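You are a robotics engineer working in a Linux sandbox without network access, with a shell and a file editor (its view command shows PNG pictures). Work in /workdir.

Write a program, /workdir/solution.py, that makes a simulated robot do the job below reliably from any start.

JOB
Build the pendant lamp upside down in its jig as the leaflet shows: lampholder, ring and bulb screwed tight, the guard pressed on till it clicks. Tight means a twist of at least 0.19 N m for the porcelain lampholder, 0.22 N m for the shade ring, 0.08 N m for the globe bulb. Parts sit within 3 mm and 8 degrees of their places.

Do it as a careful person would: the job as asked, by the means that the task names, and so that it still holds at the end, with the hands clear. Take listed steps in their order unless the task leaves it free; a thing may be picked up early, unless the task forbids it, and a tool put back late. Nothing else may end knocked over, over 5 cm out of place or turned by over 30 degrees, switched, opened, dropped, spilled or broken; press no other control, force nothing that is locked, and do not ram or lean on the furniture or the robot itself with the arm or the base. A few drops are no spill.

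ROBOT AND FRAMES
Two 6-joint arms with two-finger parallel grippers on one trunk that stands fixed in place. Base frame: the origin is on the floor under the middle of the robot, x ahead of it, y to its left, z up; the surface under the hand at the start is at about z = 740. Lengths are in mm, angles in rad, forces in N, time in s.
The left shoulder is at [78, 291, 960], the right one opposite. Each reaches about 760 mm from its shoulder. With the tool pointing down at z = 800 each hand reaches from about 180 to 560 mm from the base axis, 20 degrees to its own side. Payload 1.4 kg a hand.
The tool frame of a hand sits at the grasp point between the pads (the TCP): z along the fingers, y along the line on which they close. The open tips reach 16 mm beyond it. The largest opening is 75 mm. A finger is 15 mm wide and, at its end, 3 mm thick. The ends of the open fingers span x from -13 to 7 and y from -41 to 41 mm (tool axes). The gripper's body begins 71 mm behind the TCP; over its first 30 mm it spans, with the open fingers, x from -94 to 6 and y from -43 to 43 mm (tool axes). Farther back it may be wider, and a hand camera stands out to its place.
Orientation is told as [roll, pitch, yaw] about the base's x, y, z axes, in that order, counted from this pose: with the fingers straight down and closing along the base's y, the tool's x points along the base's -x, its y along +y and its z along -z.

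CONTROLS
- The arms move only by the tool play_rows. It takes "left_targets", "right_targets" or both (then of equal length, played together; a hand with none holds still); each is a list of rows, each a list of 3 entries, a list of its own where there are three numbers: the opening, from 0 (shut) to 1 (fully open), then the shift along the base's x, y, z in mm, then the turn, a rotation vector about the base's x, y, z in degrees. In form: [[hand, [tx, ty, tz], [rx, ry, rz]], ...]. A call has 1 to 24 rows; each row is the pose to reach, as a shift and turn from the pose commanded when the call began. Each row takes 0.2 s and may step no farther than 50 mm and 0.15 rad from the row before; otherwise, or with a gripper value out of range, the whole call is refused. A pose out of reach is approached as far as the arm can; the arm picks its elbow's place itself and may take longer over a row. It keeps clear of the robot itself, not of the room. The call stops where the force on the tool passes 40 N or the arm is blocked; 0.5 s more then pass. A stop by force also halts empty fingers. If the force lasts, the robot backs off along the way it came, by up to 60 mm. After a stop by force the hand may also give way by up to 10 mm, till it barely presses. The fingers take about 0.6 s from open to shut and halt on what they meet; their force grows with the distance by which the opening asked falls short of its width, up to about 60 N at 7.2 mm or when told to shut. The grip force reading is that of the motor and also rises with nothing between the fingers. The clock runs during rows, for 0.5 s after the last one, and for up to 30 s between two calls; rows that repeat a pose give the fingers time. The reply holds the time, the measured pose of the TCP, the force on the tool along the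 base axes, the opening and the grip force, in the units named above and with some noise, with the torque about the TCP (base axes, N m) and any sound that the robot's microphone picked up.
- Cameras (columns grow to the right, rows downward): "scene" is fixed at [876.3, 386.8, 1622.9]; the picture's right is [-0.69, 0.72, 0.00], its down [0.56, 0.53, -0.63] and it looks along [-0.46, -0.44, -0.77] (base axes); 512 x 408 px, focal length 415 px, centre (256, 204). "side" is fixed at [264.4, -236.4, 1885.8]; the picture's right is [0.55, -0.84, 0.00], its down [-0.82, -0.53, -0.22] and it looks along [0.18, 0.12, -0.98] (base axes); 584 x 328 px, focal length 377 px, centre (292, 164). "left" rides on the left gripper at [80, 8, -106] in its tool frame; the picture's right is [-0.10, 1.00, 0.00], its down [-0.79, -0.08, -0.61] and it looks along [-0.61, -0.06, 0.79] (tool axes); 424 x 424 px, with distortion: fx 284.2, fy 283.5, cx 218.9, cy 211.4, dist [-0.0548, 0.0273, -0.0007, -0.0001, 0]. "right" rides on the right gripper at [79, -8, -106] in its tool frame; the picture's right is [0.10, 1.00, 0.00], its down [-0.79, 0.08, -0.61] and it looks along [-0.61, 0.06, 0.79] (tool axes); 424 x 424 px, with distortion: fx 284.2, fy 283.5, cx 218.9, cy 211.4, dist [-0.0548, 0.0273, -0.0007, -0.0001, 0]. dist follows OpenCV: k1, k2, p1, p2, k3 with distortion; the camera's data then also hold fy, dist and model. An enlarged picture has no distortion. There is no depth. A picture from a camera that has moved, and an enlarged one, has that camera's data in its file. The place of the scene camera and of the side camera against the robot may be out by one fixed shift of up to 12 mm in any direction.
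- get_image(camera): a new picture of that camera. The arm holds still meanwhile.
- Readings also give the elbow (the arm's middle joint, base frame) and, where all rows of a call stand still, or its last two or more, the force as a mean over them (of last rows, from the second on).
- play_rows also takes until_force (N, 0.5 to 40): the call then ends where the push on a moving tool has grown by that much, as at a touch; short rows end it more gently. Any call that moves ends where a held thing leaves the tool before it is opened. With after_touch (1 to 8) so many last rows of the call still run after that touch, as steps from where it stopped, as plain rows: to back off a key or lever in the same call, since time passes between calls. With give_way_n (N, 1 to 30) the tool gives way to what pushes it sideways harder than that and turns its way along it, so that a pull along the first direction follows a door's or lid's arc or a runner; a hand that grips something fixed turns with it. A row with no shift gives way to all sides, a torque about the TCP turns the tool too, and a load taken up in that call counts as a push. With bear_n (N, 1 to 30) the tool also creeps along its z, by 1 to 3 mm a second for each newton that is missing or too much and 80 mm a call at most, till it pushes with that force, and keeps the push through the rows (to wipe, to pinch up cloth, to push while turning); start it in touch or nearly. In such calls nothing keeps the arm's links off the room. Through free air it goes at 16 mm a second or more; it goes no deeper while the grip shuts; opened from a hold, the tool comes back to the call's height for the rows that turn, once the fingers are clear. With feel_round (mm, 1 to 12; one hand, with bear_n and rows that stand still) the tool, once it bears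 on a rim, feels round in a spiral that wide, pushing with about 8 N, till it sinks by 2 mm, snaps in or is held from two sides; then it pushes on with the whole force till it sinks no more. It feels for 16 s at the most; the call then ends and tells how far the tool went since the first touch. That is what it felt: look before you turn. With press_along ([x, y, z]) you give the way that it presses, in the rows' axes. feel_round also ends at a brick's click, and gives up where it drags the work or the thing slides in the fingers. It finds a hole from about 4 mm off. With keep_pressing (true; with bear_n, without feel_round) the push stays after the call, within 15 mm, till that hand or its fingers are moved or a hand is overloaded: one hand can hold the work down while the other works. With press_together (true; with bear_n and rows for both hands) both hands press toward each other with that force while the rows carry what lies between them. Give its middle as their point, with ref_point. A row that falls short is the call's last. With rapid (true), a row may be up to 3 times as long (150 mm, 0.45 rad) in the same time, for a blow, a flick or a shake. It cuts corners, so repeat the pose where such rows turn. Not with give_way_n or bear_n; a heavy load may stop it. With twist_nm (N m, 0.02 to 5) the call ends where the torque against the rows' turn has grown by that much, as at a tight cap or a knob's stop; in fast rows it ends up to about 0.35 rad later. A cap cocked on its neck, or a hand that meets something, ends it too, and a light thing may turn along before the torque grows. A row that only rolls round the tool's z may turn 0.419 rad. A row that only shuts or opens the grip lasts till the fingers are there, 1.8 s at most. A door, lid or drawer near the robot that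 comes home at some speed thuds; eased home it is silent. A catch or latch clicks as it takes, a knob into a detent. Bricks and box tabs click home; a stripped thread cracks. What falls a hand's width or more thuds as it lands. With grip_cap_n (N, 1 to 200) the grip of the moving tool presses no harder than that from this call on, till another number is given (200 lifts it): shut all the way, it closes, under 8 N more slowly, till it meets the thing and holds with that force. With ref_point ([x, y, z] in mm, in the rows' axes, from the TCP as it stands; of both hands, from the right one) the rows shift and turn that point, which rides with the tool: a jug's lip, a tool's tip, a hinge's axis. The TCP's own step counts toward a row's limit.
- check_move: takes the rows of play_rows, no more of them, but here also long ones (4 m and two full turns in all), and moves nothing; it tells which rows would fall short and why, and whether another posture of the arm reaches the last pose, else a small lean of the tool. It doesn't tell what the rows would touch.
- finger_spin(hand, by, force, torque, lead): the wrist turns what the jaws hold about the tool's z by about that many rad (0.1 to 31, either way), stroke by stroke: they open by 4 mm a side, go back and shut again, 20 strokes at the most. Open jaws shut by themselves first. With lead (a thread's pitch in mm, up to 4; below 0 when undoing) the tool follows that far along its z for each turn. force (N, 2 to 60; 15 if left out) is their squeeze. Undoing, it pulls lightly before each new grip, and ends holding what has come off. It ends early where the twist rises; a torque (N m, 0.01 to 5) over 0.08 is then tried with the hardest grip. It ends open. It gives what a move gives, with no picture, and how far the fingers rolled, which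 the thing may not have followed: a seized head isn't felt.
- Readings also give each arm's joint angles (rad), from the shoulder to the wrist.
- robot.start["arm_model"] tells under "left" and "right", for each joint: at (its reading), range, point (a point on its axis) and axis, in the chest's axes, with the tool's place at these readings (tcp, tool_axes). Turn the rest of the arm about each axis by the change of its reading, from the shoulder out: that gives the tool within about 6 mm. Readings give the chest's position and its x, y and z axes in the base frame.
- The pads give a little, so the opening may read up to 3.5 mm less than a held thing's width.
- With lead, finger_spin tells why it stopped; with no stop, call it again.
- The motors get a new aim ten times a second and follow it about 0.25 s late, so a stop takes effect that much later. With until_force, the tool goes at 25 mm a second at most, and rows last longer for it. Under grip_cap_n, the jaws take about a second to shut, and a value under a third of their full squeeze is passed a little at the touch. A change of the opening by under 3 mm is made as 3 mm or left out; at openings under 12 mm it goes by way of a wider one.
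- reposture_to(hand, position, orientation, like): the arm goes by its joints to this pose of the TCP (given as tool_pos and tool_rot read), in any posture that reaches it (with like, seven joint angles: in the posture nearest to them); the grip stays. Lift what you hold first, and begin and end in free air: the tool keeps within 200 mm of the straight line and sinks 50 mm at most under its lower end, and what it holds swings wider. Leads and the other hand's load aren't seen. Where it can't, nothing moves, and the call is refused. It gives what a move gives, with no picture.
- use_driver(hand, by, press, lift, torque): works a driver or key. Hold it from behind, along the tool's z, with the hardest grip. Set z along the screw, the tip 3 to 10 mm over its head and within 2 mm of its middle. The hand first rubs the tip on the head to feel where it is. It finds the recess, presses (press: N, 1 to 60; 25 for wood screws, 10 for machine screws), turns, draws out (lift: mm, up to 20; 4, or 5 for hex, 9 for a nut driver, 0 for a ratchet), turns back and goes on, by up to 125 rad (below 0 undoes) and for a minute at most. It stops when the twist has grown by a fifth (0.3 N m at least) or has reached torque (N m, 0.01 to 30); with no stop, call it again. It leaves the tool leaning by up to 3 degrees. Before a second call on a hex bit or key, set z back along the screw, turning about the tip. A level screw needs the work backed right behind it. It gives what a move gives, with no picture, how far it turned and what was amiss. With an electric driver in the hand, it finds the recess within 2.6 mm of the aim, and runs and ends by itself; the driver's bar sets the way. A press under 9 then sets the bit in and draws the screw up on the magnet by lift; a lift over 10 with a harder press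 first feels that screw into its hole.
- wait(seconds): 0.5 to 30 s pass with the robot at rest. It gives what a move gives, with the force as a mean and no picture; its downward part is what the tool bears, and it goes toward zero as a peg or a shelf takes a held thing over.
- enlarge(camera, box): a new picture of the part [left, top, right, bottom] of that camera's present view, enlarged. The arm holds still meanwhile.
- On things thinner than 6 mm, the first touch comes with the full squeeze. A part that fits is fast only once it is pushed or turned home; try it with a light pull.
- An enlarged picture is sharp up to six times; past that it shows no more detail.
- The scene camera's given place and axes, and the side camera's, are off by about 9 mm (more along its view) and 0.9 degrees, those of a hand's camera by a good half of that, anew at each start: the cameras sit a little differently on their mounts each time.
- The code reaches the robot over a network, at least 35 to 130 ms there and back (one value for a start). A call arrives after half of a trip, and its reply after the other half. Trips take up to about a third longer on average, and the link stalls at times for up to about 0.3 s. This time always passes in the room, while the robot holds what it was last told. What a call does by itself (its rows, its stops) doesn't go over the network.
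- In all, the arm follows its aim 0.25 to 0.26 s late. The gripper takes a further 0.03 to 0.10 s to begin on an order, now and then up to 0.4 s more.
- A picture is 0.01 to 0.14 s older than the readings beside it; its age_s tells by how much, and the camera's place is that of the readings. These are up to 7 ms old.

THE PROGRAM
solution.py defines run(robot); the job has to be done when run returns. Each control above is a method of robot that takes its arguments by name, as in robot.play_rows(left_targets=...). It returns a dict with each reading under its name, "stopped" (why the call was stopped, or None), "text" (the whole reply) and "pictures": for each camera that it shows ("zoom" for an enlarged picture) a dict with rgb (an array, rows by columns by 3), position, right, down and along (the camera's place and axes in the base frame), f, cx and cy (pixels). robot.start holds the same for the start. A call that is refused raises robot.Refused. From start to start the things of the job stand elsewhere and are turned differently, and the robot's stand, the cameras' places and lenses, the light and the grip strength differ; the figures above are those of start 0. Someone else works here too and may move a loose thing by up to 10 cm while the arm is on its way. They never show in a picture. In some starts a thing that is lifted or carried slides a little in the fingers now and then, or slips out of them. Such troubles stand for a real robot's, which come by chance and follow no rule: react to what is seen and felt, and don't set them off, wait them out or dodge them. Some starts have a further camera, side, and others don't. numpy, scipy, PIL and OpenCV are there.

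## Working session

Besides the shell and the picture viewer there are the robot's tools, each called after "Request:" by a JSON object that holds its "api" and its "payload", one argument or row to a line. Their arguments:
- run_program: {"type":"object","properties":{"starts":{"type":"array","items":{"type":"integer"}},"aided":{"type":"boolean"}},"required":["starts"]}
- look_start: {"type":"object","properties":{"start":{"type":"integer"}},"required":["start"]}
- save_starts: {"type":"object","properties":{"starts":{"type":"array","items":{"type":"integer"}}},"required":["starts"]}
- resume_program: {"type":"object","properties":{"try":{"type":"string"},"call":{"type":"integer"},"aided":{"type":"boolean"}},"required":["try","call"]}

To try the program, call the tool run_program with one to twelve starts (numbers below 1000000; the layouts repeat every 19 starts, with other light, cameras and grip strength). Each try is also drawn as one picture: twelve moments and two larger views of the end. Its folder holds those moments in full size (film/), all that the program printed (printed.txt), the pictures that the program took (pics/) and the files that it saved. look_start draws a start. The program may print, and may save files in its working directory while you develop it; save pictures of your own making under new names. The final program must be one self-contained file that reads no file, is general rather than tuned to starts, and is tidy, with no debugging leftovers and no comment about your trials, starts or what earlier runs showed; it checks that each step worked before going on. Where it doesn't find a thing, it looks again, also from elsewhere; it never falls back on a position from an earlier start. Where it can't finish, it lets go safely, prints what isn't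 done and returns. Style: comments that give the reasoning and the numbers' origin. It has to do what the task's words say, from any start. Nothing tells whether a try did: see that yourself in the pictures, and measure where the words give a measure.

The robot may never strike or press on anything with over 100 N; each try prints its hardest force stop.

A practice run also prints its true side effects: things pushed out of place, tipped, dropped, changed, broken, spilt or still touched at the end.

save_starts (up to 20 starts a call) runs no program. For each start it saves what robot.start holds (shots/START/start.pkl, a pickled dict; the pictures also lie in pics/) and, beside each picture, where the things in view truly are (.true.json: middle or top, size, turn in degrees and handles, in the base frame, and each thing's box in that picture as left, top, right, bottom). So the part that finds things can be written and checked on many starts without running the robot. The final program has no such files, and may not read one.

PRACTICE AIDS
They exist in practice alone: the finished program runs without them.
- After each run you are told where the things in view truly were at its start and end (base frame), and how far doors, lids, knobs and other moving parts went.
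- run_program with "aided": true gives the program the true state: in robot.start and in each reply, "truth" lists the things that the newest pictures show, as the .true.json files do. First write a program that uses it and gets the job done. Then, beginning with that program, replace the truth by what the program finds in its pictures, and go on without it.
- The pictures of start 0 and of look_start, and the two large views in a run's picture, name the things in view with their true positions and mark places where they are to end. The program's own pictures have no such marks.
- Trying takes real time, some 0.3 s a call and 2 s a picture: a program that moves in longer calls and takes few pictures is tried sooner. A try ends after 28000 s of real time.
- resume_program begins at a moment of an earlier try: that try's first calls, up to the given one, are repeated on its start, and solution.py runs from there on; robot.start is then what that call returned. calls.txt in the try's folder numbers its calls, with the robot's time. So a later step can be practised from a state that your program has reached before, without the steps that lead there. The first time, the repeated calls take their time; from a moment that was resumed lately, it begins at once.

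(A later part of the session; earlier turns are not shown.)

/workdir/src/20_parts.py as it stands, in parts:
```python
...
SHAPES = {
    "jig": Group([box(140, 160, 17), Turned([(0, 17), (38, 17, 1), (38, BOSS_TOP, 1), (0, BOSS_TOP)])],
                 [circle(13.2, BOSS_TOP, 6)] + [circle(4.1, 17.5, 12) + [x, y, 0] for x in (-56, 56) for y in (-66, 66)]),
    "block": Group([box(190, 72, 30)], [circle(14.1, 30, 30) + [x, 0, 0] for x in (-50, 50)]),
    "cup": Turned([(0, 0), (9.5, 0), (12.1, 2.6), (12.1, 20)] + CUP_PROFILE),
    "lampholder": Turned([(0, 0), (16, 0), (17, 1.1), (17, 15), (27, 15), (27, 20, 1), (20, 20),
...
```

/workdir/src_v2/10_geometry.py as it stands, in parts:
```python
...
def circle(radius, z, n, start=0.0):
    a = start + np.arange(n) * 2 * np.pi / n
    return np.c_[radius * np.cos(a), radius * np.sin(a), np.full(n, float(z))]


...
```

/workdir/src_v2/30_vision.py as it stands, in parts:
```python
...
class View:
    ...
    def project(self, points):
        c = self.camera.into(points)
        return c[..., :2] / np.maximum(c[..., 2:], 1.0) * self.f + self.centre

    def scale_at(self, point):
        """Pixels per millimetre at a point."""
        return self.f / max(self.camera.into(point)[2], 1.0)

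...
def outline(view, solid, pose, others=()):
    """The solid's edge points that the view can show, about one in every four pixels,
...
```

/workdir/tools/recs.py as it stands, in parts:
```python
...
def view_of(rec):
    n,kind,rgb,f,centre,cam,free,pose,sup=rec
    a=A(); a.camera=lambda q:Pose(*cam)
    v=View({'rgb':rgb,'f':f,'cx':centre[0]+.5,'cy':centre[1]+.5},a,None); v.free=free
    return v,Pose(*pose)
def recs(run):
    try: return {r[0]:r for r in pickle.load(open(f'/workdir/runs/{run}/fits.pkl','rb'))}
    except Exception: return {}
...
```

```bash
cd /workdir; cat src/70_handling.py
```

```text
# ---------------------------------------------------------------------------
# Handling: which hand takes a part how, and by way of where
# ---------------------------------------------------------------------------

# A part is taken at a height along its axis, across its middle or by its wall at some
# radius, with a point (tool x, z) of the pads; a second point, nearer the tips, is for
# cramped places. The fingers may be pitched from its axis, which gives reach. The pitches
# are listed with the handiest first; the large ones are for a part that lies. A part's
# first grip is the one to fit it with. The second takes its thin end, to move it at all.
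Grip = namedtuple("Grip", "height radius pads width force pitches")
ASLANT = (90, 115, 135, -90, -115, -135)
GRIPS = {
    "cup": (Grip(42, 0, ((-1, 2), (0, 10)), 54, 45, (30, 40, 20, 50, 10, 60, 75, -15, -35, -60, *ASLANT)),
            Grip(8, 0, ((1, 9),), 23, 45, ASLANT)),
    "lampholder": (Grip(42, 0, ((0, 4), (0, 12)), 40, 30, (20, 30, 10, 40, 50, 60, 68, 75, -15, -35, -60, *ASLANT)),
                   Grip(5, 0, ((1, 10),), 34, 40, ASLANT)),
    "gasket": (Grip(4, 24.4, ((3, 13), (-2, 13)), 7, 10, (10, 0, 18, 30, 40, 50, -15, -28, -40)),),
    "shade": (Grip(66, 99, ((-1, 4),), 4, 60, (20, 10, 30, 0, 40, 48, 56)),),
    "ring": (Grip(9, 0, ((2, 11),), 55, 30, (10, 15, 0, 20, 30, 40, 50, -20, -45, 70, 90)),
             Grip(9, 24.4, ((2, 11),), 7, 30, (0, 20, 40, -20, -40))),
    "bulb": (Grip(63, 0, ((-1, 4), (0, 11)), 47, 15, (25, 35, 15, 45, 55, 70, -30, -55, -75, *ASLANT)),
             Grip(12, 0, ((1, 10),), 26, 25, (60, -60, *ASLANT))),
    "guard": (Grip(56, 0, ((1, 9),), 25, 60, (30, 20, 40, 10, 0, 50, 60)),),
}
TURNS = np.arange(0, 360, 10)
HOVER = 70.0  # from this far off the camera sees a part whole, between the open fingers
LIFT = 35.0   # enough to draw a part out of the block
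PLAY = 16.0   # how much wider than a part the fingers open

# Every way of holding a kind of part, as columns: the grip, the pitch, how handy it is
# (up to 1), the point that is gripped and the tool's pose, both in the part's frame.
Styles = namedtuple("Styles", "grip pitch ease point tool")
Hop = namedtuple("Hop", "arm style tool place")


@cache
def styles(kind):
    rows = []
    for g, grip in enumerate(GRIPS[kind]):
        for (k, (x, z)), (n, pitch) in product(enumerate(grip.pads), enumerate(grip.pitches)):
            for side in sorted({-grip.radius, grip.radius}):
                tool = Pose([0, side, grip.height], rot_y(-pitch * RAD) @ DOWN)
                rows.append((grip, pitch, 0.4 ** g * 0.8 ** k * 0.96 ** n, tool.p, tool.out([-x, 0, -z]), tool.R))
    grips, *columns = zip(*rows)
    pitch, ease, point, p, R = map(np.array, columns)
    return Styles(grips, pitch, ease, point, Pose(p, R))


def backed_off(tool, by):
    """Fingers come and go half way between straight up and along themselves."""
    return tool.shifted(unit(UP - tool.axis) * by)


def cost_of(scores):
    """What a move costs: 1 at best, and as much as two moves at a score of an eighth."""
    return np.where(scores > 0, 1 - np.log2(np.maximum(scores, 1e-9)) / 3, np.inf)


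def turns_of(pose, every=False):
    """The turns of a part about its axis that may serve: any if it stands; if it lies, first
    of all those that leave its y about level, as the fingers close along that."""
    x, y, z = pose.axis
    level = Pose(pose.p, rot_z(np.arctan2(y, x)) @ rot_y(np.arccos(np.clip(z, -1, 1))))
    return level.spun(TURNS if every or abs(z) > 0.9 else [0, -20, 20, 180, 160, 200])


class Handler(Scout):
    def __init__(self, robot):
        super().__init__(robot)
        self.built = []      # the parts that are in place
        self.in_work = None  # the part that has to be found again after a setback
        self.shunned = {}    # for each kind of part, the extra cost of the grips tried so far

    def loose(self, *kinds):
        return [thing for thing in self.things if thing.kind in kinds and thing not in self.built]

    def rate(self, arm, tools, opening, rise=LIFT):
        """How well (up to 1; 0 is not at all) the open hand gets to each tool pose, and has
        the reach to lift a part from it. It is best with the jaws level."""
        way = [tools, backed_off(tools, 20), backed_off(tools, HOVER), tools.shifted(UP * rise)]
        q = np.array([arm.solve(tool) for tool in way])
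        score = np.minimum(arm.leeway(q).min(0) - 0.03, 0.3) / 0.3
        for step, margin in enumerate((0, 1, 8)):
            ok = score > 0
            gap = self.clearance(arm, q[step, ok], np.broadcast_to(opening, ok.shape)[ok], floor_weight=5)
            score[ok] = np.minimum(score[ok], (gap - margin) / 5)
        return np.maximum(score, 0) * (1 - np.abs(tools.R[..., 2, 1]))

    def ratings(self, arm, thing, turns, holds, opening, rise=LIFT, span=0):
        """The tool poses and their scores, by a thing's turn and by hold (the tool's pose in
        the thing's frame). With a span the hand must also be able to turn the thing
        clockwise by so many degrees."""
        thing.pose, kept = turns[0], thing.pose
        tools = turns[:, None] * holds
        scores = self.rate(arm, tools, opening, rise)
        thing.pose = kept
        return tools, np.min([np.roll(scores, k, 0) for k in range(span // 10 + 1)], 0)

    def options(self, thing, pose, rise=LIFT, span=0, every=False, skew=0):
        """For each arm and style, the score and tool pose of its best turn."""
        style = styles(thing.kind)
        holds, openings = style.tool.turned(rot_x(skew * RAD), style.point), [grip.width + PLAY for grip in style.grip]
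        tools, scores = zip(*(self.ratings(arm, thing, turns_of(pose, every), holds, openings, rise, span) for arm in self.arms))
        return np.max(scores, 1) * style.ease, tools[0][np.argmax(scores, 1), np.arange(len(style.ease))]

    def picks(self, thing):
        """The options for picking a part up. As a last resort the jaws come at it skew, which
        gives reach; it swings into line as they shut."""
        scores, tools = self.options(thing, thing.pose, every=True)
        for skew in (-15, 15, -28, 28):
            more, others = self.options(thing, thing.pose, every=True, skew=skew)
            better = more / abs(skew) > scores
            scores[better], tools.p[better], tools.R[better] = more[better] / abs(skew), others.p[better], others.R[better]
        return scores, tools

    def stages(self, thing, avoid=()):
        """Poses in which a part may be put down on the table, clear of all things and 160 mm
        or more from the points to avoid. Those near it or near the jig come up most often."""
        spots = MAP[::5, ::5].reshape(-1, 3)
        spots = spots[(self.table.distance(spots) < -10) & (np.min([arm.range_of(spots) for arm in self.arms], 0) < 680)]
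        for point in avoid:
            spots = spots[norm((spots - point)[:, :2], axis=1) > 160 + thing.size / 2]
        leans = [0] * (thing.kind != "bulb")
        in_hand = any(arm.held is thing for arm in self.arms)
        if thing.kind in LEANS and (thing.pose.axis[2] < 0.95 or in_hand or not leans):
            leans += [next(lean for lean in LEANS[thing.kind] if lean)] * 3
        order = np.argsort(self.detour(thing, spots) + self.chance.exponential(600, len(spots)))
        poses = (resting(thing.kind, spots[i], lean, self.chance.uniform(0, 360)) for i in order for lean in leans)
        poses = (pose for pose in poses if self.gap(pose.out(thing.bulk.skin), [thing]).min() > 12)
        return list(islice(poses, 50 * len(leans)))

    def detour(self, thing, spots):
        return norm(spots - thing.middle, axis=-1) + norm(spots - self.jig.middle, axis=-1)

    def next_hop(self, thing, goal, avoid=()):
        """The first move of the cheapest way for a part to where a goal (scores by arm and
        style) is met, or None. Its place is None for the goal itself; with points to avoid,
        it is always a place on the table."""
        here, tools = self.picks(thing)
        shunned = self.shunned.setdefault(thing.kind, np.zeros(here.shape))
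        cost, place = cost_of(here * goal) + shunned + (np.inf if avoid else 0), None
        poses = self.stages(thing, avoid) if cost.min() > 2.5 and here.any() else []
        if poses:
            scores = np.array([self.options(thing, pose)[0] for pose in poses])
            remaining = cost_of((scores * goal).max((1, 2)))
            between = cost_of(np.array([(scores * own).max((1, 2)) for own in scores]))
            for _ in range(2):
                remaining = np.minimum(remaining, (between + remaining).min(1))
            remaining += self.detour(thing, np.array([pose.p for pose in poses])) / 1000
            costs = cost_of(here * scores) + shunned + remaining[:, None, None]
            best = costs.min((1, 2)).argmin()
            if costs.min() < cost.min():
                cost, place = costs[best], poses[best]
        if np.isinf(cost.min()):
            return None
        a, style = np.unravel_index(cost.argmin(), cost.shape)
        debug("hop", thing.kind, self.arms[a].name, GRIPS[thing.kind].index(styles(thing.kind).grip[style]), styles(thing.kind).pitch[style], f"pick {here[a, style]:.2f} cost {cost.min():.2f}", place and (place.p.round(), place.axis))
        return Hop(self.arms[a], style, tools[a, style], place)

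    def refit(self, arm, thing, within=12):
        """Look at a resting thing from where the arm is, and note its pose. Returns the support."""
        view = arm.look(thing.middle, thing.size + within)
        fit = self.best_fit(view, thing, [thing.pose], within, lean=1.5, depth=1.5, by_colour=False)
        if fit.support > GOOD:
            thing.pose = fit.pose
        return fit.support

    def check_hold(self, arm):
        """See how the held part sits in the fingers; it may have slid or swung there."""
        thing, tool = arm.held, arm.tool
        view = arm.look(thing.middle, thing.size + 8)
        # The bulb's outline tells little of its tilt, so there the last one known counts more.
        fit = self.best_fit(view, thing, [thing.pose], 6, 1.5 if thing.kind == "bulb" else 5, depth=2, by_colour=False)
        if fit.support < GOOD + 0.05:
            swung = self.best_fit(view, thing, thing.pose.tilts((7, 14, 23, 33), tool.p), 14, 6, depth=5, by_colour=False)
            fit = swung if swung.support > fit.support + 0.05 else fit
        if fit.support < GOOD - 0.07:
            raise Unseen(f"the {thing.kind} isn't in the fingers as it should be")
        debug("hold", thing.kind, (tool.inv() * fit.pose).out(arm.hold.into(np.zeros(3))), arm.hold.R.T @ (tool.inv() * fit.pose).axis / RAD)
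        thing.pose, arm.hold = fit.pose, tool.inv() * fit.pose
        return view

    def reach_for(self, arm, thing, tool):
        """Bring the open fingers round a part, with the tool at about this pose."""
        self.go(arm, arm.solve(backed_off(tool, HOVER)))
        # From near, less of the part shows; that look mainly tells that it is still there.
        for heights, least in (((30,), GOOD), ((18, 8, 0), GOOD / 2)):
            middle, axis = thing.middle, thing.pose.axis
            if self.refit(arm, thing) < least:
                raise Setback(f"the {thing.kind} isn't where it was")
            tool = tool.turned(swing(axis, thing.pose.axis), middle).shifted(thing.middle - middle)
            if any(arm.glide(backed_off(tool, height), step=8) for height in heights):
                raise Setback(f"the fingers met something on their way to the {thing.kind}")

    def grip(self, arm, thing, expected, force):
        """Shut the fingers on a part. The pads give by up to 3.5 mm, and rubber a little more."""
        width = arm.set_jaws(0, force)
        debug("grip", thing.kind, width, arm.reads("finger_force"))
        if not max(expected - 5, 0.3) < width < expected + 4:
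            raise Setback(f"the fingers closed to {width:.0f} mm on the {thing.kind}")
        return width

    def make(self, hop, thing):
        """Pick a part up as a hop says, and put it down again if the hop has a place."""
        arm, style, self.in_work = hop.arm, styles(thing.kind), thing
        self.shunned[thing.kind][self.arms.index(arm), hop.style] += 0.4  # should this go wrong, try another way
        grip = style.grip[hop.style]
        arm.opening = grip.width + PLAY
        self.reach_for(arm, thing, hop.tool)
        arm.gripped = self.grip(arm, thing, grip.width, grip.force)
        arm.held, arm.hold = thing, style.tool[hop.style].inv()
        if arm.glide(arm.tool.shifted(UP * LIFT), step=8):
            raise Setback(f"the {thing.kind} can't be lifted")
        self.check_hold(arm)
        if hop.place:
            self.set_down(arm, hop.place)

    def held_ratings(self, arm, pose, rise=LIFT, span=0):
        """The best tool pose for leaving the held part at a pose, and its score. If the part has
        slid up the fingers they would touch down first, so it may be left a little higher."""
        self.things.remove(arm.held)  # the fingers are on it already
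        for extra in (0, 4, 10):
            turns = turns_of(pose.shifted(UP * extra), True)
            tools, scores = self.ratings(arm, arm.held, turns, arm.hold.inv(), arm.gripped + PLAY, rise, span)
            if scores.max() > 0.2:
                break
        self.things.append(arm.held)
        return tools[scores.argmax(), 0], scores.max()

    def bring(self, arm, pose, height, span=0):
        """Carry the held part to some height over a pose, turned as suits the arm best."""
        tool, score = self.held_ratings(arm, pose, height, span)
        debug("bring", score)
        if not score:
            raise Setback(f"the {arm.held.kind} has shifted too far in the fingers")
        self.go(arm, arm.solve(tool.shifted(UP * height)))

    def align(self, arm, pose, height, turn=0):
        """Set the held part's axis on that of a pose, some height above it, turning it
        clockwise by some degrees on the way."""
        held = arm.held.pose
        tool = arm.tool.turned(rot_z(-turn * RAD) @ swing(held.axis, pose.axis), held.p)
        return arm.glide(tool.shifted(pose.p + UP * height - held.p), step=6)

    def bear(self, arm, force):
        arm.glide(arm.tool, rest=6, bear_n=force, press_along=[0, 0, -1])

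    def let_go(self, arm):
        arm.held = None
        arm.set_jaws(arm.reads("width") + PLAY + 2)
        arm.glide(backed_off(arm.tool, HOVER), step=8)

    def set_down(self, arm, pose):
        self.bring(arm, pose, LIFT)
        with suppress(Unseen):  # then the touch will tell where it ends
            self.check_hold(arm)
        self.align(arm, pose, 4)
        self.bear(arm, 3)
        debug("set down", arm.held.pose.p - pose.p, arm.reads("contact_force"))
        self.shunned.pop(arm.held.kind, None)
        self.let_go(arm)

    def builder_options(self, thing, pose, rise, span, pitches):
        """As options, but for the builder with the first grip and a range of pitches."""
        scores, tools = self.options(thing, pose, rise, span)
        style = styles(thing.kind)
        scores *= [grip is style.grip[0] and pitches[0] <= pitch <= pitches[1] for grip, pitch in zip(style.grip, style.pitch)]
        scores[self.arms.index(self.helper)] = 0
        return scores, tools

    def put_aside(self, thing, avoid):
        hop = self.next_hop(thing, 1, avoid)
        if hop:
            self.make(hop, thing)
        return hop

    def clear_way(self, thing, goal):
        """Put aside the nearest loose part without which a part could be fetched."""
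        for other in sorted(self.loose(*GRIPS), key=lambda t: norm(t.middle - thing.middle))[1:]:
            self.things.remove(other)
            hop = self.next_hop(thing, goal)
            self.things.append(other)
            if hop and self.put_aside(other, [thing.middle, (hop.place or self.jig.pose).p]):
                return
        raise Setback(f"no hand can take the {thing.kind} where it has to go")

    def fetch(self, thing, goal):
        """Get a part into a hand, with a grip that meets a goal (as next_hop takes it)."""
        for _ in range(6):
            hop = self.next_hop(thing, goal)
            if hop is None:
                self.clear_way(thing, goal)
                continue
            self.make(hop, thing)
            if hop.place is None:
                return
        raise Setback(f"the {thing.kind} gets no nearer")

    def put_down(self, arm):
        """Put the held part down where that is easiest, upright if possible."""
        thing = arm.held
        try:
            arm.glide(arm.tool.shifted(UP * LIFT), step=8)
            places = self.stages(thing)
            costs = [cost_of(self.held_ratings(arm, place)[1]) + self.detour(thing, place.p) / 1000 - place.axis[2] / 2
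                     for place in places]
            self.set_down(arm, places[np.argmin(costs)])
        except Setback:
            if arm.held:  # then at least it shouldn't fall
                height = thing.pose.out(thing.bulk.skin)[:, 2].min() - TABLE
                arm.glide(arm.tool.shifted(-UP * height), until_force=10)

    def clear_hands(self):
        """After a setback: put down what is held, and get the fingers off the work."""
        for arm in self.arms:
            with suppress(Setback):
                if arm.held:
                    self.put_down(arm)
            if not arm.opening:
                self.let_go(arm)
            elif self.clearance(arm, arm.q) < 10:
                arm.glide(backed_off(arm.tool, HOVER / 2), step=8)
```

```bash
cd /workdir; cat src/80_job.py; cat exp/full.py; cat tools/tap.py
```

```text
# ---------------------------------------------------------------------------
# The job
# ---------------------------------------------------------------------------

# The leaflet's steps. The heights are those of a part's foot over the table: in the
# finished lamp, where it first meets what is under it, and where the fingers leave it.
# It is turned by up to turn degrees on its way down. With the fingers' pitch in the given
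# range, the camera sees the foot and the guide, which is what the part is aimed at.
Step = namedtuple("Step", "kind seat entry release turn pitches guide")
STEPS = (
    Step("cup", 22, 39, 22, 70, (30, 60), "jig"),
    Step("lampholder", 66, 82, 73, 20, (0, 75), "cup"),
    Step("gasket", 87, 124, 123, 0, (0, 30), "lampholder"),
    Step("shade", 95.5, 124, 95.5, 0, (0, 30), "lampholder"),
    Step("gasket", 98, 124, 123, 0, (0, 30), "lampholder"),
    Step("ring", 105.5, 124, 114, 0, (0, 30), "lampholder"),
    Step("bulb", 100, 124, 108, 30, (0, 55), "lampholder"),
    Step("guard", 162.5, 170.5, 166, 0, (0, 50), "shade"),
)

# Pitch (mm), grip (N) and the twist to stop at (N m). That is nearly twice what the task
# asks, as the joints' friction blurs the reading by about 0.1 N m.
Thread = namedtuple("Thread", "pitch grip twist")
THREADS = {"lampholder": Thread(1.7, 60, 0.35), "ring": Thread(2.3, 60, 0.4), "bulb": Thread(3.6, 20, 0.2)}

# Where to aim (mm off the axis), first and after a part has landed on an edge.
AIMS = np.vstack([np.zeros((2, 3)), circle(2, 0, 5)[[0, 2, 4, 1, 3]]])


class Job(Handler):
    def __init__(self, robot):
        super().__init__(robot)
        self.axis = None  # the point on the table under the lamp

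    def over_axis(self, height):
        return Pose(self.axis + UP * height)

    def sight(self, kind):
        """How far off its known place the jig or a fitted part shows from where the builder is
        now. Aiming by that takes out what is left of the arm's errors in this posture."""
        guide = next(thing for thing in self.built + [self.jig] if thing.kind == kind)
        known, top = guide.pose, UP * guide.shape.height
        self.refit(self.builder, guide, 6)
        shift, guide.pose = guide.pose.out(top) - known.out(top), known
        debug("sight", kind, shift)
        return shift

    def make_room(self, step):
        """Put aside the parts that the shade, once on, would keep the hands from."""
        shade = Thing("shade to come", self.over_axis(step.seat), SHAPES["shade"])
        for thing in self.loose("gasket", "ring", "bulb", "guard"):
            now = self.picks(thing)[0].max()
            self.things.append(shade)
            then = self.picks(thing)[0].max()
            self.things.remove(shade)
            if then < 0.5 * now:
                self.put_aside(thing, [self.axis])

    def hexagon_turn(self, view, cup):
        """By how many degrees the held cup has to go clockwise to match the jig's socket."""
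        fits = [fit_pose(view, NIPPLE, cup.pose.spun(a), [0.7, 0.7, 0.3, 0.3, 0.3, 8], [(CUP_BODY, cup.pose)])
                for a in range(0, 60, 10)]
        best = max(fits, key=lambda fit: fit.support)
        debug("hexagon", np.array([(fit.support, np.degrees(np.arctan2(*(fit.pose.R[:, 0] @ self.jig.pose.R)[1::-1])) % 60) for fit in fits]).ravel())
        if best.support < 0.5:
            raise Setback("the cup's hexagon doesn't show")
        x, y, _ = best.pose.R[:, 0] @ self.jig.pose.R
        return np.degrees(np.arctan2(y, x)) % 60

    def put_on(self, thing, step):
        """Fetch a part, lower it into its place and leave it there."""
        arm, place, entry = self.builder, self.over_axis(step.release), step.entry - step.release
        approach = place.shifted(2 * UP), entry + LIFT, step.turn
        self.fetch(thing, self.builder_options(thing, *approach, step.pitches)[0])
        for aim in AIMS:
            self.bring(arm, *approach)
            view = self.check_hold(arm)
            self.align(arm, place, entry + 24, self.hexagon_turn(view, thing) if step.kind == "cup" else 0)
            aimed = place.shifted(self.sight(step.guide) + aim)
            self.align(arm, aimed, entry + 15)
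            self.check_hold(arm)
            if self.lower(arm, aimed, entry):
                break
            arm.glide(arm.tool.shifted(UP * (place.p[2] + entry + LIFT - thing.pose.p[2])), step=8)
            self.check_hold(arm)
        else:
            raise Setback(f"the {step.kind} doesn't go into its place")
        if step.kind == "guard":
            self.press_home(arm)
        self.let_go(arm)

    def lower(self, arm, place, entry):
        """Lower the held part from 15 mm over its entry to a place. Whether it got there.

        Steps of about 7 mm are long enough to overcome the joints' friction, and short
        enough to press with no more than about 20 N if the part lands on an edge.
        """
        thing = arm.held
        for height in np.linspace(entry + 15, 0, round((entry + 15) / 7) + 1)[1:]:
            # Turning keeps a close-fitting spigot from sticking.
            self.align(arm, place, height, turn=10 * (thing.kind in ("lampholder", "bulb") and height < entry))
            wriggles = thing.kind == "cup" and entry - 7 < height < entry
            if wriggles:  # to and fro, dying away, so that the hexagon's corners find the socket's
                angles = np.linspace(9, 0, 24) * np.sin(np.arange(24) * np.pi / 5)
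                arm.play(arm.solve(arm.tool.turned(rot_z(angles * RAD), place.p)))
            debug("state", arm, f"h{height:.0f} {thing.pose.p - place.p}")
            if thing.pose.p[2] > place.p[2] + height + (2.2 if wriggles else 4.5):
                break
        with suppress(Unseen):  # in its place much of it may be hidden
            self.check_hold(arm)
        debug("lowered", thing.pose.p - place.p, thing.pose.axis / RAD)
        return thing.pose.p[2] < place.p[2] + 4.5 and angle_between(thing.pose.axis, UP) < 8

    def has_clicked(self):
        return "snap" in self.builder.heard or "click" in self.builder.heard

    def press_home(self, arm):
        """Press the guard harder and harder till it clicks, which may take 25 N."""
        for force in (4, 10, 14, 18, 21, 24, 27, 30, 30):
            self.bear(arm, force)
            debug("state", arm, f"f{force}")
            if self.has_clicked():
                return
        raise Setback("the guard doesn't click")

    def push_down(self, gasket, step, force):
        """Push a gasket that clings to the barrel toward its seat, with up to some force.

        The two fingertips pass 3 mm clear of the barrel. A cocked gasket wedges, so they are
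        set to meet its high side first, by their turn if possible, else by a shift.
        """
        arm, opening, seat = self.builder, 46, self.over_axis(step.seat)
        high = -gasket.pose.axis * [1, 1, 0] / max(norm(gasket.pose.axis[:2]), 0.15)
        top = gasket.pose.out(gasket.shape.skin)[:, 2].max() - seat.p[2] - gasket.shape.height
        gasket.pose, pitches = seat, np.array([18, 12, 24, 6, 30, 38]) * RAD
        tools = seat.spun(TURNS)[:, None] * Pose(UP * gasket.shape.height, rot_y(-pitches) @ DOWN) * Pose([-6, 0, -16])
        scores = self.rate(arm, tools.shifted(UP * 5), opening, HOVER) * (1 + 3 * np.abs(tools.R[..., 1] @ high))
        if not scores.any():
            raise Setback("the hand can't get at the gasket")
        tool = tools[np.unravel_index(scores.argmax(), scores.shape)]
        across = np.cross(UP, tool.R[:, 1])
        tool = tool.shifted(8 * across * (across @ high))
        arm.opening = opening
        self.go(arm, arm.solve(tool.shifted(UP * (step.entry - step.seat + 26))))
        tool = tool.shifted(self.sight(step.guide))
        # Each step that is held up adds about 7 N. The last goes 2 mm past the seat.
        for height in np.linspace(top + 8, -2, round(top / 5) + 3):
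            stopped = arm.glide(tool.shifted(UP * height))
            debug("state", arm, f"push{height:.0f} {arm.tool.p - tool.p}")
            if stopped or arm.reads("contact_force")[2] > force:
                break
        arm.glide(tool.shifted(UP * HOVER), step=8)

    def screw(self, thing, step):
        """Turn a part clockwise, stroke by stroke, till it is tight.

        The fingers stay pitched and swing round the lamp's axis, since the arm doesn't
        reach far enough to stand straight over it.
        """
        arm, thread, seat = self.builder, THREADS[step.kind], self.over_axis(step.seat)
        for span in (120, 90, 60, 30):
            scores, tools = self.builder_options(thing, seat, 8, span, step.pitches)
            if scores.max() > 0.25:
                break
        if not scores.any():
            raise Setback(f"the hand can't turn the {step.kind}")
        tool = tools[np.unravel_index(scores.argmax(), scores.shape)]
        arm.opening = OPEN  # a part that isn't screwed in yet may lean
        self.go(arm, arm.solve(backed_off(tool, HOVER)))
        for height in (30, 18, 8):
            arm.glide(backed_off(tool, height), step=8)
        debug("screw", step.kind, span, scores.max(), angle_between(tool.axis, -UP))
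        total, was_stopped = 0, False
        while total < 6 * 360:  # the longest thread takes three turns
            arm.glide(tool, step=8)
            self.grip(arm, thing, GRIPS[step.kind][0].width, thread.grip)
            start, stopped = arm.tool, False
            # The stop comes 0.3 s late, so the rows are slow.
            for angles in np.array_split(np.full(round(span / 2.5), 2.5), np.ceil(span / 60)):
                angles = np.cumsum(angles)
                path = arm.tool.turned(rot_z(-angles * RAD), seat.p).shifted(np.outer(angles / 360, -UP * thread.pitch))
                stopped = arm.play(arm.solve(path), twist_nm=thread.twist) or arm.reads("moment")[2] > thread.twist
                debug("state", arm, f"{-vector_of(arm.tool.R @ start.R.T)[2] / RAD:.0f}d")
                if stopped:
                    break
            turned = -vector_of(arm.tool.R @ start.R.T)[2] / RAD
            total += max(turned, 20)
            # One stop may be a knock or friction. It is tight if, taken afresh, it stops at once.
            if stopped and was_stopped and turned < 20:
                return self.let_go(arm)
            was_stopped = stopped
            arm.set_jaws(arm.reads("width") + PLAY + 2)
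            arm.play(arm.solve(tool.turned(rot_z(-np.linspace(turned, 0, int(abs(turned) / 6) + 2)[1:] * RAD), seat.p)))
        raise Setback(f"the {step.kind} doesn't get tight")

    def look_on_lamp(self, thing, step):
        """Whether a part shows on the lamp's axis, straight or cocked; notes its pose."""
        heights = np.linspace(step.seat, step.entry, round((step.entry - step.seat) / 8) + 1)
        poses = [self.over_axis(height) for height in heights]
        leaning, cocked = ([tilt for pose in poses for tilt in pose.tilts(angles, pose.p)] for angles in ((8, 18), (8, 18, 30, 42, 55)))
        if norm(self.builder.tool.p - poses[0].p) < 200:
            view = self.builder.look(poses[0].out(UP * thing.shape.height / 2), thing.size + 20)
            fit = self.fit(view, thing, leaning, 6, lean=5, depth=4) or self.fit(view, thing, cocked, 10, lean=8)
            if fit:
                thing.pose = fit.pose
                return True
        return self.inspect(thing, cocked, 10, [self.builder], tries=3, lean=8)

    def is_within(self, thing, low, high, lean):
        """Whether a part stands on the lamp's axis between two heights. Beside the task's
        3 mm this allows 1 mm for the camera."""
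        off = thing.pose.p - self.axis
        return norm(off[:2]) < 4 + lean / 4 and low - 4 < off[2] < high + 4 and angle_between(thing.pose.axis, UP) < lean

    def is_seated(self, thing, step):
        """A part that is screwed in can't lean, so there the height tells."""
        return self.is_within(thing, step.seat, step.seat, 12 if step.kind in THREADS else 6)

    def is_on(self, thing, step):
        """Whether a part has got so far that it needn't be picked up again."""
        if step.kind == "guard":
            return self.has_clicked()
        if step.kind == "gasket":
            return self.is_within(thing, step.seat, step.entry - 3, 35)
        if step.kind in THREADS:
            return self.is_within(thing, step.seat, step.release, 25)
        return self.is_seated(thing, step)

    def confirm(self, thing, step, test):
        seen = self.look_on_lamp(thing, step)
        debug("on lamp", step.kind, bool(seen), thing.pose.p - self.axis - UP * step.seat, thing.pose.axis / RAD)
        if not (seen and test(thing, step)):
            raise Setback(f"the {step.kind} doesn't sit on the lamp as it should")

    def relocate(self, step):
        """Find the part again that was last in work."""
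        thing, near = self.in_work, self.in_work.middle
        if thing.kind != step.kind or norm((near - self.axis)[:2]) > 40 or not self.look_on_lamp(thing, step):
            self.things.remove(thing)
            try:
                self.find(thing.kind, near)
            except Setback:  # keep its last place in mind for the next search
                self.things.append(thing)
                raise
        self.in_work = None

    def attempt(self, step):
        if self.in_work:
            self.relocate(step)
        if step.kind == "shade":
            self.make_room(step)
        thing = min(self.loose(step.kind) or [self.find(step.kind, self.axis)], key=lambda t: norm(t.middle - self.axis))
        self.in_work = thing
        if not self.is_on(thing, step):
            self.put_on(thing, step)
            debug("checkpoint", self, f"{len(self.built)}_on")
            self.confirm(thing, step, self.is_on)
        if step.kind in THREADS:
            self.screw(thing, step)
            self.confirm(thing, step, self.is_on)
        if step.kind == "gasket":  # it should lie flatter than the task asks, as the next part comes on it
            for force in (6, 9, 12, 16, 20, 25):
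                if self.is_within(thing, step.seat, step.seat - 2, 4):
                    break
                self.push_down(thing, step, force)
                self.confirm(thing, step, self.is_on)
        if not self.is_seated(thing, step):
            raise Setback(f"the {step.kind} isn't on its seat")
        debug("SEATED", step.kind, thing.pose.p - self.axis - UP * step.seat, thing.pose.axis / RAD)
        thing.pose, self.in_work = self.over_axis(step.seat), None
        self.built.append(thing)

    def complete(self, step):
        """Try a step till it is done, unless the same goes wrong again and again."""
        setbacks, self.builder.heard, self.shunned = [], "", {}
        while len(setbacks) < 12 and all(setbacks.count(setback) < 5 for setback in setbacks):
            try:
                return self.attempt(step)
            except Setback as setback:
                print(f"Setback: {setback}.")
                debug("SETBACK", setback)
                setbacks.append(str(setback))
                self.clear_hands()
        raise Setback(f"the {step.kind} couldn't be fitted")

    def build(self):
        if self.axis is None:
            self.look_over()
            self.axis = self.jig.pose.p
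        for step in STEPS[len(self.built):]:
            debug("checkpoint", self, f"{len(self.built)}_built")
            self.complete(step)

    def withdraw(self):
        with suppress(Setback):
            self.clear_hands()
        for arm in self.arms:
            with suppress(Setback):
                self.park(arm)


def run(robot):
    job = Job(robot)
    try:
        job.build()
        print("The lamp is built.")
    except Setback as setback:
        print(f"Giving up: {setback}. Not done:", ", ".join(step.kind for step in STEPS[len(job.built):]))
    job.withdraw()
final_run = run
_init = Job.__init__
def _keep(self, robot): _init(self, robot); JOBS.append(self)
JOBS = []; Job.__init__ = _keep
@guarded
def run(robot, box):
    tap = Tap(robot); box.append(tap); np.set_printoptions(precision=1)
    try: final_run(tap)
    finally: report(JOBS[0])


# ---- development harness (not part of the final program) ----
import pickle, time
np.set_printoptions(precision=2, suppress=True, linewidth=200)
class Tap:
    def __init__(s, robot): s.r = robot; s.start = robot.start; s.Refused = robot.Refused; s.log = [("start", {}, robot.start)]; s.first = 0
    def __getattr__(s, name):
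        if name.startswith('_'): raise AttributeError(name)
        def call(**kw):
            r = getattr(s.r, name)(**kw); s.log.append((name, kw, {k: v for k, v in r.items() if k != 'pictures'})); return r
        return call
    def save(s): pickle.dump(s.log, open('log.pkl', 'wb')); pickle.dump(FITS, open('fits.pkl', 'wb'))
LOG = []; FITS = []; KEEP_FITS = False
COUNT = [0]
def note(*a):
    with open('dbg.txt', 'a') as f: print(*a, file=f)
def debug(what, *a):
    if what == 'fit':
        view, thing, fit = a[:3]; COUNT[0] += 1
        note(f'fit#{COUNT[0]}', view.arm.name, thing.kind, round(fit.support, 2), int(fit.count), *([] if fit.pose is None else [fit.pose.p, fit.pose.axis * 57.3]))
        im = np.clip(view.rgb[..., ::-1] * 1.2, 0, 255).astype(np.uint8).copy(); im[view.free == 0] = im[view.free == 0] * 0.7 + np.array([60, 0, 0])
        if fit.pose is not None:
            for u in view.project(outline(view, thing.shape, fit.pose, *a[3:4])[0]).round().astype(int):
                if 0 <= u[0] < im.shape[1] and 0 <= u[1] < im.shape[0]: im[u[1], u[0]] = (0, 255, 0)
        cv2.putText(im, f'{thing.kind} {fit.support:.2f}', (60, 16), 0, 0.5, (0, 255, 255), 1)
        cv2.imwrite(f'fit{COUNT[0]:03d}.jpg', im, [1, 92])
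        if fit.pose is not None and (fit.support < 0.85 or KEEP_FITS): FITS.append((COUNT[0], thing.kind, view.rgb.astype(np.uint8), view.f, view.centre, (view.camera.p, view.camera.R), view.free, (fit.pose.p, fit.pose.R), fit.support))
    elif what == 'play':
        r = a[0].reply
        if r['stopped'] or r.get('heard'): note('   !', a[0].name, 'stopped:', r['stopped'], '| heard:', r.get('heard'), 'F', a[0].reads('contact_force'), 'M', a[0].reads('moment'), 'w', a[0].reads('width'))
    elif what == 'state': state(*a)
    elif what == 'checkpoint': checkpoint(*a)
    elif what == 'adjust':
        LOG.append(a[1].reshape(-1, 6))
    else: note(what, *a)
def report(job):
    for a in job.arms: note(a.name, 'dq', a.errors[:6] / RAD, 'B', a.errors[6:9], a.errors[9:11] / RAD, 'cam', a.errors[11:14], a.errors[14:] / RAD)
    for t in job.things[3:]: note(' ', t.kind, t.middle, t.pose.axis)
    if LOG: note('residual rms', np.sqrt((LOG[-1] ** 2).mean(0)), 'max', np.abs(LOG[-1]).max(0))
def checkpoint(job, name):
    robot = job.arms[0].robot
    for a in job.arms: a.robot = None
    views, job.overview = job.overview, []
    job.calls = len(robot.log) - 1 + robot.first
    state = pickle.dumps(job)
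    job.overview = views
    for a in job.arms: a.robot = robot
    open(f'state_{name}.pkl', 'wb').write(state); note('CHECKPOINT', name, 'after call', len(robot.log) - 1 + getattr(robot, 'first', 0))
import sys as _sys, types as _types
def register():
    m = _types.ModuleType('lamp'); m.__dict__.update(globals()); _sys.modules['lamp'] = m
    for v in list(globals().values()):
        if isinstance(v, type) and v.__module__ in ('<run_path>', '__main__', 'builtins') and v.__name__[0].isupper() and v.__name__ in ('Pose Turned Prism Group Thing View Arm Bench Scout Sighting Fit Handler Job Step Thread Grasp Grip Styles Hop Patch Setback Unseen').split(): v.__module__ = 'lamp'
register()
def resume(robot, path, cls):
    job = pickle.load(open(path, 'rb')); job.__class__ = cls
    tap = Tap(robot); tap.first = getattr(job, 'calls', 0)
    job.__dict__.setdefault('shunned', {}); job.__dict__.setdefault('chance', np.random.default_rng(0))
    job.__dict__.setdefault('in_work', None); job.mark_table()
    for a in job.arms: a.__dict__.setdefault('heard', ''); a.__dict__.setdefault('gripped', 0)
    for a in job.arms: a.robot = tap; a.reply = robot.start if a.name + '_tool_pos' in robot.start else a.reply
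    for t in job.things:
        if t.kind in SHAPES: t.shape, t.bulk = SHAPES[t.kind], BULK[t.kind]
    return job, tap
def state(arm, tag=''):
    r = arm.reply; n = arm.name
    note(tag, 't', r['t'], 'tool', arm.tool.p, 'part', arm.held.pose.p if arm.held else '', 'F', arm.reads('contact_force'), 'Fm', np.array(r.get(n + '_mean force', [])), 'M', arm.reads('moment'), 'w', arm.reads('width'), arm.reads('finger_force'), 'stop', r['stopped'] and r['stopped'][8:70], extra(r))
def extra(r):
    keys = ('t:', 'left_', 'right_', 'chest', 'right joints', 'left joints', 'stopped')
    return ' | '.join(l for l in r['text'].split('\n') if l.strip() and not l.startswith(keys))[:400]
def snap(arm, point, radius, tag):
    v = arm.look(point, radius); COUNT[0] += 1
    im = np.clip(v.rgb[..., ::-1] * 1.2, 0, 255).astype(np.uint8).copy(); cv2.putText(im, tag, (60, 16), 0, 0.5, (0, 255, 255), 1)
    cv2.imwrite(f'fit{COUNT[0]:03d}.jpg', im, [1, 92]); note(f'snap#{COUNT[0]}', tag); return v
def guarded(f):
    import traceback
    def run(robot):
        box = []
        try: f(robot, box)
        except Exception: note(traceback.format_exc()[-1500:]); print('EXC')
        for t in box: t.save()
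    return run
```

```bash
cd /workdir; cat tools/recs.py tools/shapefit.py tools/off.py | head -150; grep -n "lampholder" runs/041_start62/dbg.txt | head -60
```

```text
exec(open('/workdir/tools/off.py').read())
import re
class A: pass
def view_of(rec):
    n,kind,rgb,f,centre,cam,free,pose,sup=rec
    a=A(); a.camera=lambda q:Pose(*cam)
    v=View({'rgb':rgb,'f':f,'cx':centre[0]+.5,'cy':centre[1]+.5},a,None); v.free=free
    return v,Pose(*pose)
def recs(run):
    try: return {r[0]:r for r in pickle.load(open(f'/workdir/runs/{run}/fits.pkl','rb'))}
    except Exception: return {}
RUNS=[r.split('/')[-1] for r in sorted(glob.glob('/workdir/runs/03[23]_*'))]
exec(open('/workdir/tools/dev.py').read())
class FakeArm:
    def __init__(s,c): s.c=c
    def camera(s,q): return s.c
def load(run,kind,ids=None):
    out=[]
    for n,k,rgb,f,c,cam,free,pose,sup in pickle.load(open(f'/workdir/runs/{run}/fits.pkl','rb')):
        if k==kind and (ids is None or n in ids):
            v=View(dict(rgb=rgb,f=f,cx=c[0]+.5,cy=c[1]+.5),FakeArm(Pose(*cam)),None); v.free=free; out.append([v,Pose(*pose)])
    return out
def shapefit(data,build,p0,sig,upright=True,iters=8):
    names=list(p0); p=np.array([p0[k] for k in names],float); s=np.array([sig.get(k,1.5) for k in names]); P0=p.copy(); n=len(p)
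    def profs(p): return build(**dict(zip(names,p)))
    def segs(p):
        C=[np.array([c[:2] for c in pr],float) for pr in profs(p)]
        return np.vstack(C),np.vstack([np.roll(c,-1,0) for c in C])
    for it in range(iters):
        solid=Group([Turned(pr) for pr in profs(p)]); A,B=segs(p)
        dA,dB=zip(*[[(x-y)/.01 for x,y in zip(segs(p+np.eye(n)[k]*.01),(A,B))] for k in range(n)]); dA,dB=np.array(dA),np.array(dB)
        N=n+6*len(data); H=np.zeros((N,N)); g=np.zeros(N); H[:n,:n]=np.diag(1/s**2); g[:n]=(P0-p)/s**2; sup=[]
        mean=np.mean([d[1].p for d in data],0)
        if upright: mean[2]=TABLE
        for i,(v,pose) in enumerate(data):
            pts,nor,inner=outline(v,solid,pose); ok=v.is_free(v.project(pts)); pts,nor=pts[ok],nor[ok]
            spread=max(1.5,(1.5 if it<3 else .5)*v.scale_at(pose.p)); off,st=match_edges(v,pts,nor,spread)
            c=v.camera.into(pts); push=v.f/c[:,2:]*np.c_[nor,-(nor*c[:,:2]).sum(1)/c[:,2]]@v.camera.R.T
            L=pose.into(pts); rz=np.c_[np.hypot(L[:,0],L[:,1]),L[:,2]]; D=B-A
            t=np.clip(((rz[:,None]-A)*D).sum(-1)/(D*D).sum(-1),0,1); j=norm(rz[:,None]-A-t[...,None]*D,axis=-1).argmin(1); t=t[np.arange(len(j)),j][:,None]
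            drz=dA[:,j]*(1-t)+dB[:,j]*t; pl=push@pose.R
            Js=(drz[...,0]*(pl*unit(L*[1,1,0])).sum(1)+drz[...,1]*pl[:,2]).T
            J=np.zeros((len(pts),N)); J[:,:n]=Js; k=n+6*i; J[:,k:k+6]=np.c_[push,np.cross(pts-pose.p,push)]
            w=st**2/(st**2+EDGE**2)/(1+(2*off/spread)**2)/6; H+=J.T@(J*w[:,None]); g+=J.T@(w*off)
            sg=np.array([1.5,1.5,1.5,.5*RAD,.5*RAD,.5*RAD])*(1 if upright else 3); H[k:k+6,k:k+6]+=np.diag(1/sg**2)
            g[k:k+6]+=np.r_[mean-pose.p,np.cross(pose.axis,UP)*upright]/sg**2
            sup.append(np.mean((st>EDGE)&(np.abs(off)<1.5)))
        d=np.linalg.solve(H,g); p=p+d[:n]
        for i,x in enumerate(data): e=d[n+6*i:n+6*i+6]; x[1]=x[1].turned(rot_of(e[3:]),x[1].p).shifted(e[:3])
    sd=np.sqrt(np.diag(np.linalg.inv(H))[:n])
    print(' '.join(f'{k}={x:.2f}({e:.2f})' for k,x,e in zip(names,p,sd))); print('  sup',np.array(sup),'z',np.array([d[1].p[2] for d in data])-740)
    return solid
if __name__=='__main__':
    R='021_start19'
    shapefit(load(R,'cup'),lambda R,H,rn,zn,r0,z1,ri,rb,zb,c:[[(0,0),(rn-c,0),(rn,c),(rn,zn),(r0,zn),(R,z1,1),(R,H,1),(ri,H,1),(rb,zb),(rb,38),(0,38)]],dict(R=27,H=60,rn=11.4,zn=20,r0=23,z1=24,ri=20,rb=17.5,zb=57.5,c=1),dict(R=.05,H=.3))
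    shapefit(load(R,'lampholder'),lambda R,H,rs,c,z0,z1,rb,zc,rt,ri:[[(0,0),(rs-c,0),(rs,c),(rs,z0),(R,z0),(R,z1,1),(rb,z1),(rb,zc),(rt,H),(ri,H-2),(ri,36),(0,36)]],dict(R=27,H=58,rs=16.7,c=1,z0=16,z1=21,rb=19.9,zc=55.3,rt=17.2,ri=14),dict(R=.1,H=.3))
    for ids in (range(57,65),range(65,73)):
        shapefit(load(R,'gasket',ids),lambda R,H,ri,c,co:[[(ri+c,0),(R,0),(R,H,1),(ri+c,H),(ri,H-c,1),(ri,c)]],dict(R=28,H=7.5,ri=20.8,c=.7,co=0),dict(R=.3))
    shapefit(load(R,'ring'),lambda R,H,ri,c,d:[[(ri+d,0),(R,0),(R,H,1),(ri+c,H),(ri,H-c),(ri,d)]],dict(R=28,H=14.6,ri=20.8,c=1.5,d=1),dict(R=.5))
    shapefit(load(R,'guard'),lambda R,H,ri,zl,ro,rh,z0,z1:[[(ro,0),(R,0),(R,H,1),(ri,H,1),(ri,zl),(ro,zl)],[(0,z0),(rh,z0),(rh,z1-1.5),(rh-1.5,z1,1),(0,z1)]],dict(R=105.5,H=10.6,ri=95,zl=7.5,ro=101,rh=12.6,z0=41,z1=63),dict(R=.2,z1=.4))
    shapefit(load(R,'shade'),lambda a,b,c,d,e,f,R,H,rh,rf:[[(rh,0)]+smooth([a,b,c,d,e,f,R],[0,8,18,30,45,60,H],16)[:-1]+[(R,H,1)]+[(r-1.5,z) for r,z in smooth([a,b,c,d,e,f,R],[0,8,18,30,45,60,H],16)[:0:-1]]+[(rf,2,1),(rh,2,1)]],dict(a=47,b=66,c=75,d=86,e=95,f=99,R=100,H=75,rh=21.1,rf=45.3),dict(R=.2,H=.3,a=3,b=3,c=3,d=3))
    shapefit(load(R,'bulb'),lambda rc,zc,r0,z0,a,b,c,d,e,R,zg:[[(0,0),(r0,0),(rc,z0),(rc,zc,1)]+smooth([a,b,c,d,e,R],[zc+.5,30,38,46,54,zg],15)+[(R*np.cos(t),zg+R*np.sin(t)) for t in np.linspace(.1,np.pi/2,12)]],dict(rc=13.1,zc=23.5,r0=8,z0=4,a=13.2,b=13.6,c=16.5,d=20.2,e=22.7,R=23.5,zg=62.5),dict(R=.1,zg=.1),False)
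# offline: load a checkpoint without a robot
exec(open('/workdir/tools/dev.py').read())
QUIET=[True]
def debug(what,*a):
    if not QUIET[0] and what not in('fit','adjust','checkpoint','state','play'): print(what,*a)
register()
def load(path):
    job=pickle.load(open(path,'rb'))
    job.__dict__.setdefault('shunned', {}); job.__dict__.setdefault('chance', np.random.default_rng(0))
    for t in job.things:
        if t.kind in SHAPES: t.shape, t.bulk = SHAPES[t.kind], BULK[t.kind]
    job.__dict__.setdefault('in_work', None); job.mark_table()
    return job
30:fit#30 left lampholder 0.99 228 [647.2 100.9 740.9] [ 0.1 -0.4 57.3]
98:hop lampholder right 0 60 pick 0.21 cost 1.95 None
99:fit#55 right lampholder 0.93 302 [650.9  95.6 740.7] [-0.4 -0.7 57.3]
100:fit#56 right lampholder 0.83 266 [651.9  95.5 741.7] [-0.9 -0.7 57.3]
101:grip lampholder 39.5 29.8
102:fit#57 right lampholder 0.86 244 [649.5  94.8 770.5] [ 0.1  0.2 57.3]
103:hold lampholder [-1.1  0.4 -0.3] [-0.   0.1 57.3]
105:INJECT lampholder [156.9 363.8  91.4]
106:SETBACK the lampholder was let fall
107:fit#58 left lampholder 0.98 207 [612.9 187.  771.5] [ 14.4 -54.1 -12.1]
108:hop lampholder left 0 135 pick 0.48 cost 6.50 (array([ 345., -216.,  771.]), array([ 0.5, -0.8, -0.2]))
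109:fit#59 left lampholder 0.94 244 [614.4 186.4 771.1] [ 13.9 -54.4 -11.6]
110:fit#60 left lampholder 0.96 248 [613.9 183.5 771.1] [ 13.6 -54.3 -12.1]
111:grip lampholder 38.6 28.9
112:fit#61 left lampholder 0.99 215 [610.9 187.7 801.9] [ 12.9 -54.8 -10.7]
113:hold lampholder [ 2.1  0.8 -3. ] [-1.8 -0.5 57.3]
115:fit#62 left lampholder 0.99 225 [ 348.  -216.2  814.4] [ 29.7 -47.7 -11.4]
116:hold lampholder [-0.6 -0.2 -0.6] [-0.4  0.3 57.3]
118:hop lampholder right 0 115 pick 0.61 cost 2.87 (array([ 352., -283.,  771.]), array([-0.2,  0.9, -0.2]))
119:fit#63 right lampholder 0.14 223 [ 340.8 -217.7  776.6] [ 26.8 -49.  -12.7]
120:SETBACK the lampholder isn't where it was
121:fit#64 right lampholder 0.94 203 [ 293.7 -258.3  770.9] [ 45.3 -33.1 -11.4]
122:hop lampholder right 0 115 pick 0.41 cost 3.21 (array([ 372., -251.,  771.]), array([-0.4,  0.9, -0.2]))
123:fit#65 right lampholder 0.99 253 [ 293.6 -258.1  770.3] [ 45.3 -33.4 -10.9]
124:fit#66 right lampholder 0.97 244 [ 293.4 -259.1  770.2] [ 45.2 -33.6 -10.7]
125:grip lampholder 38.0 27.4
126:fit#67 right lampholder 0.99 245 [ 294.7 -258.3  803.7] [ 45.3 -33.4 -10.8]
127:hold lampholder [-0.1  0.2 -0.3] [-0.1 -0.1 57.3]
129:fit#68 right lampholder 0.98 253 [ 372.8 -249.3  805.4] [-22.9  51.  -12.5]
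130:hold lampholder [-0.7 -0.9  0.4] [ 0.  -0.1 57.3]
132:hop lampholder right 0 68 pick 0.78 cost 1.24 None
133:fit#69 right lampholder 0.84 231 [ 364.2 -250.5  769. ] [-21.9  51.6 -11.7]
134:fit#70 right lampholder 0.82 237 [ 364.5 -251.4  768.3] [-21.7  51.8 -11.4]
135:grip lampholder 39.5 29.6
136:fit#71 right lampholder 0.67 200 [ 363.1 -252.2  799.4] [-20.8  52.6  -9.3]
137:fit#72 right lampholder 0.74 198 [ 363.  -252.2  799.1] [-20.8  52.6  -9.2]
138:hold lampholder [-1.  -0.6 -0. ] [-2.1 -1.  57.2]
140:fit#73 right lampholder 0.66 199 [ 457.1 -332.3  856.8] [ 1.1  0.1 57.3]
141:fit#74 right lampholder 0.72 214 [ 451.5 -336.2  855. ] [ 6.   3.  56.9]
142:hold lampholder [ 2.2  1.  -0.6] [ 6.2  0.3 57. ]
145:fit#76 right lampholder 0.69 203 [ 460.1 -336.6  836.5] [-0.3 -0.1 57.3]
146:fit#77 right lampholder 0.69 203 [ 460.1 -336.6  836.5] [-0.3 -0.1 57.3]
147:hold lampholder [ 0.2 -0.5  0.5] [-0.  -0.  57.3]
151:fit#78 right lampholder 0.81 155 [ 463.6 -334.8  821.5] [-2.8 -0.6 57.2]
152:hold lampholder [-1.9  0.4  0.5] [-1.5 -0.1 57.3]
154:fit#79 right lampholder 0.79 208 [ 456.5 -336.   848.5] [ 0.2 -0.2 57.3]
155:hold lampholder [ 1.4  0.4 -1. ] [ 1.6  0.3 57.3]
157:fit#80 right lampholder 0.75 202 [ 458.  -334.7  860.2] [ 0.6  1.1 57.3]
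158:fit#81 right lampholder 0.75 204 [ 458.  -334.7  860.2] [ 0.6  1.1 57.3]
159:hold lampholder [-0.  -0.7 -0.5] [ 0.1 -0.  57.3]
162:fit#83 right lampholder 0.71 206 [ 457.8 -336.5  837.3] [-0.6 -0.6 57.3]
163:fit#84 right lampholder 0.71 205 [ 457.8 -336.5  837.3] [-0.6 -0.6 57.3]
164:hold lampholder [ 0.1 -0.3  0.3] [ 0.1 -0.5 57.3]
168:fit#85 right lampholder 0.82 156 [ 465.5 -337.8  822. ] [-2.8  1.6 57.2]
169:hold lampholder [-1.5  0.8  0.7] [-1.7  0.3 57.3]
171:fit#86 right lampholder 0.62 204 [ 461.5 -337.5  848.3] [-1.1  2.1 57.2]
172:fit#87 right lampholder 0.64 200 [ 459.  -334.1  847.1] [ 0.2 -2.9 57.2]
173:SETBACK the lampholder isn't in the fingers as it should be
175:fit#88 right lampholder 0.6 198 [ 381.1 -244.7  806.1] [-37.9  41.5 -11.2]
176:fit#89 right lampholder 0.72 200 [ 380.5 -244.8  802.5] [-38.4  41.8  -7.9]
```

```bash
cd /workdir; cat > /tmp/v.py <<'E'
exec(open('/workdir/tools/recs.py').read())
R=recs('041_start62'); print([(k,r[1]) for k,r in R.items() if r[1]=='lampholder'])
ims=[]
for n in (70,76,80):
    v,pose=view_of(R[n]); im=np.clip(v.rgb[...,::-1]*1.1,0,255).astype(np.uint8)
    k=600/len(im); big=cv2.resize(im,None,fx=k,fy=k,interpolation=cv2.INTER_CUBIC); b2=big.copy()
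    for u in ((v.project(outline(v,SHAPES['lampholder'],pose)[0])+.5)*k-.5).round().astype(int):
        if 0<=u[0]<600 and 0<=u[1]<600: cv2.circle(b2,tuple(map(int,u)),1,(0,200,0),-1)
    ims.append(np.vstack([big,b2])); print(im.shape, v.scale_at(pose.p))
cv2.imwrite('/tmp/a.png',np.hstack(ims))
E
python3 /tmp/v.py
```

```text
[(56, 'lampholder'), (63, 'lampholder'), (69, 'lampholder'), (70, 'lampholder'), (71, 'lampholder'), (72, 'lampholder'), (73, 'lampholder'), (74, 'lampholder'), (76, 'lampholder'), (77, 'lampholder'), (78, 'lampholder'), (79, 'lampholder'), (80, 'lampholder'), (81, 'lampholder'), (83, 'lampholder'), (84, 'lampholder'), (85, 'lampholder'), (86, 'lampholder'), (87, 'lampholder'), (88, 'lampholder'), (89, 'lampholder'), (90, 'lampholder'), (91, 'lampholder'), (92, 'lampholder'), (93, 'lampholder'), (94, 'lampholder'), (95, 'lampholder'), (96, 'lampholder'), (98, 'lampholder'), (99, 'lampholder'), (100, 'lampholder'), (101, 'lampholder'), (102, 'lampholder'), (103, 'lampholder'), (105, 'lampholder'), (106, 'lampholder'), (107, 'lampholder'), (109, 'lampholder'), (110, 'lampholder'), (111, 'lampholder'), (112, 'lampholder'), (114, 'lampholder'), (155, 'lampholder')]
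(424, 424, 3) 4.1592553996696715
(424, 424, 3) 4.714951728035319
(424, 424, 3) 4.740278153494568
```

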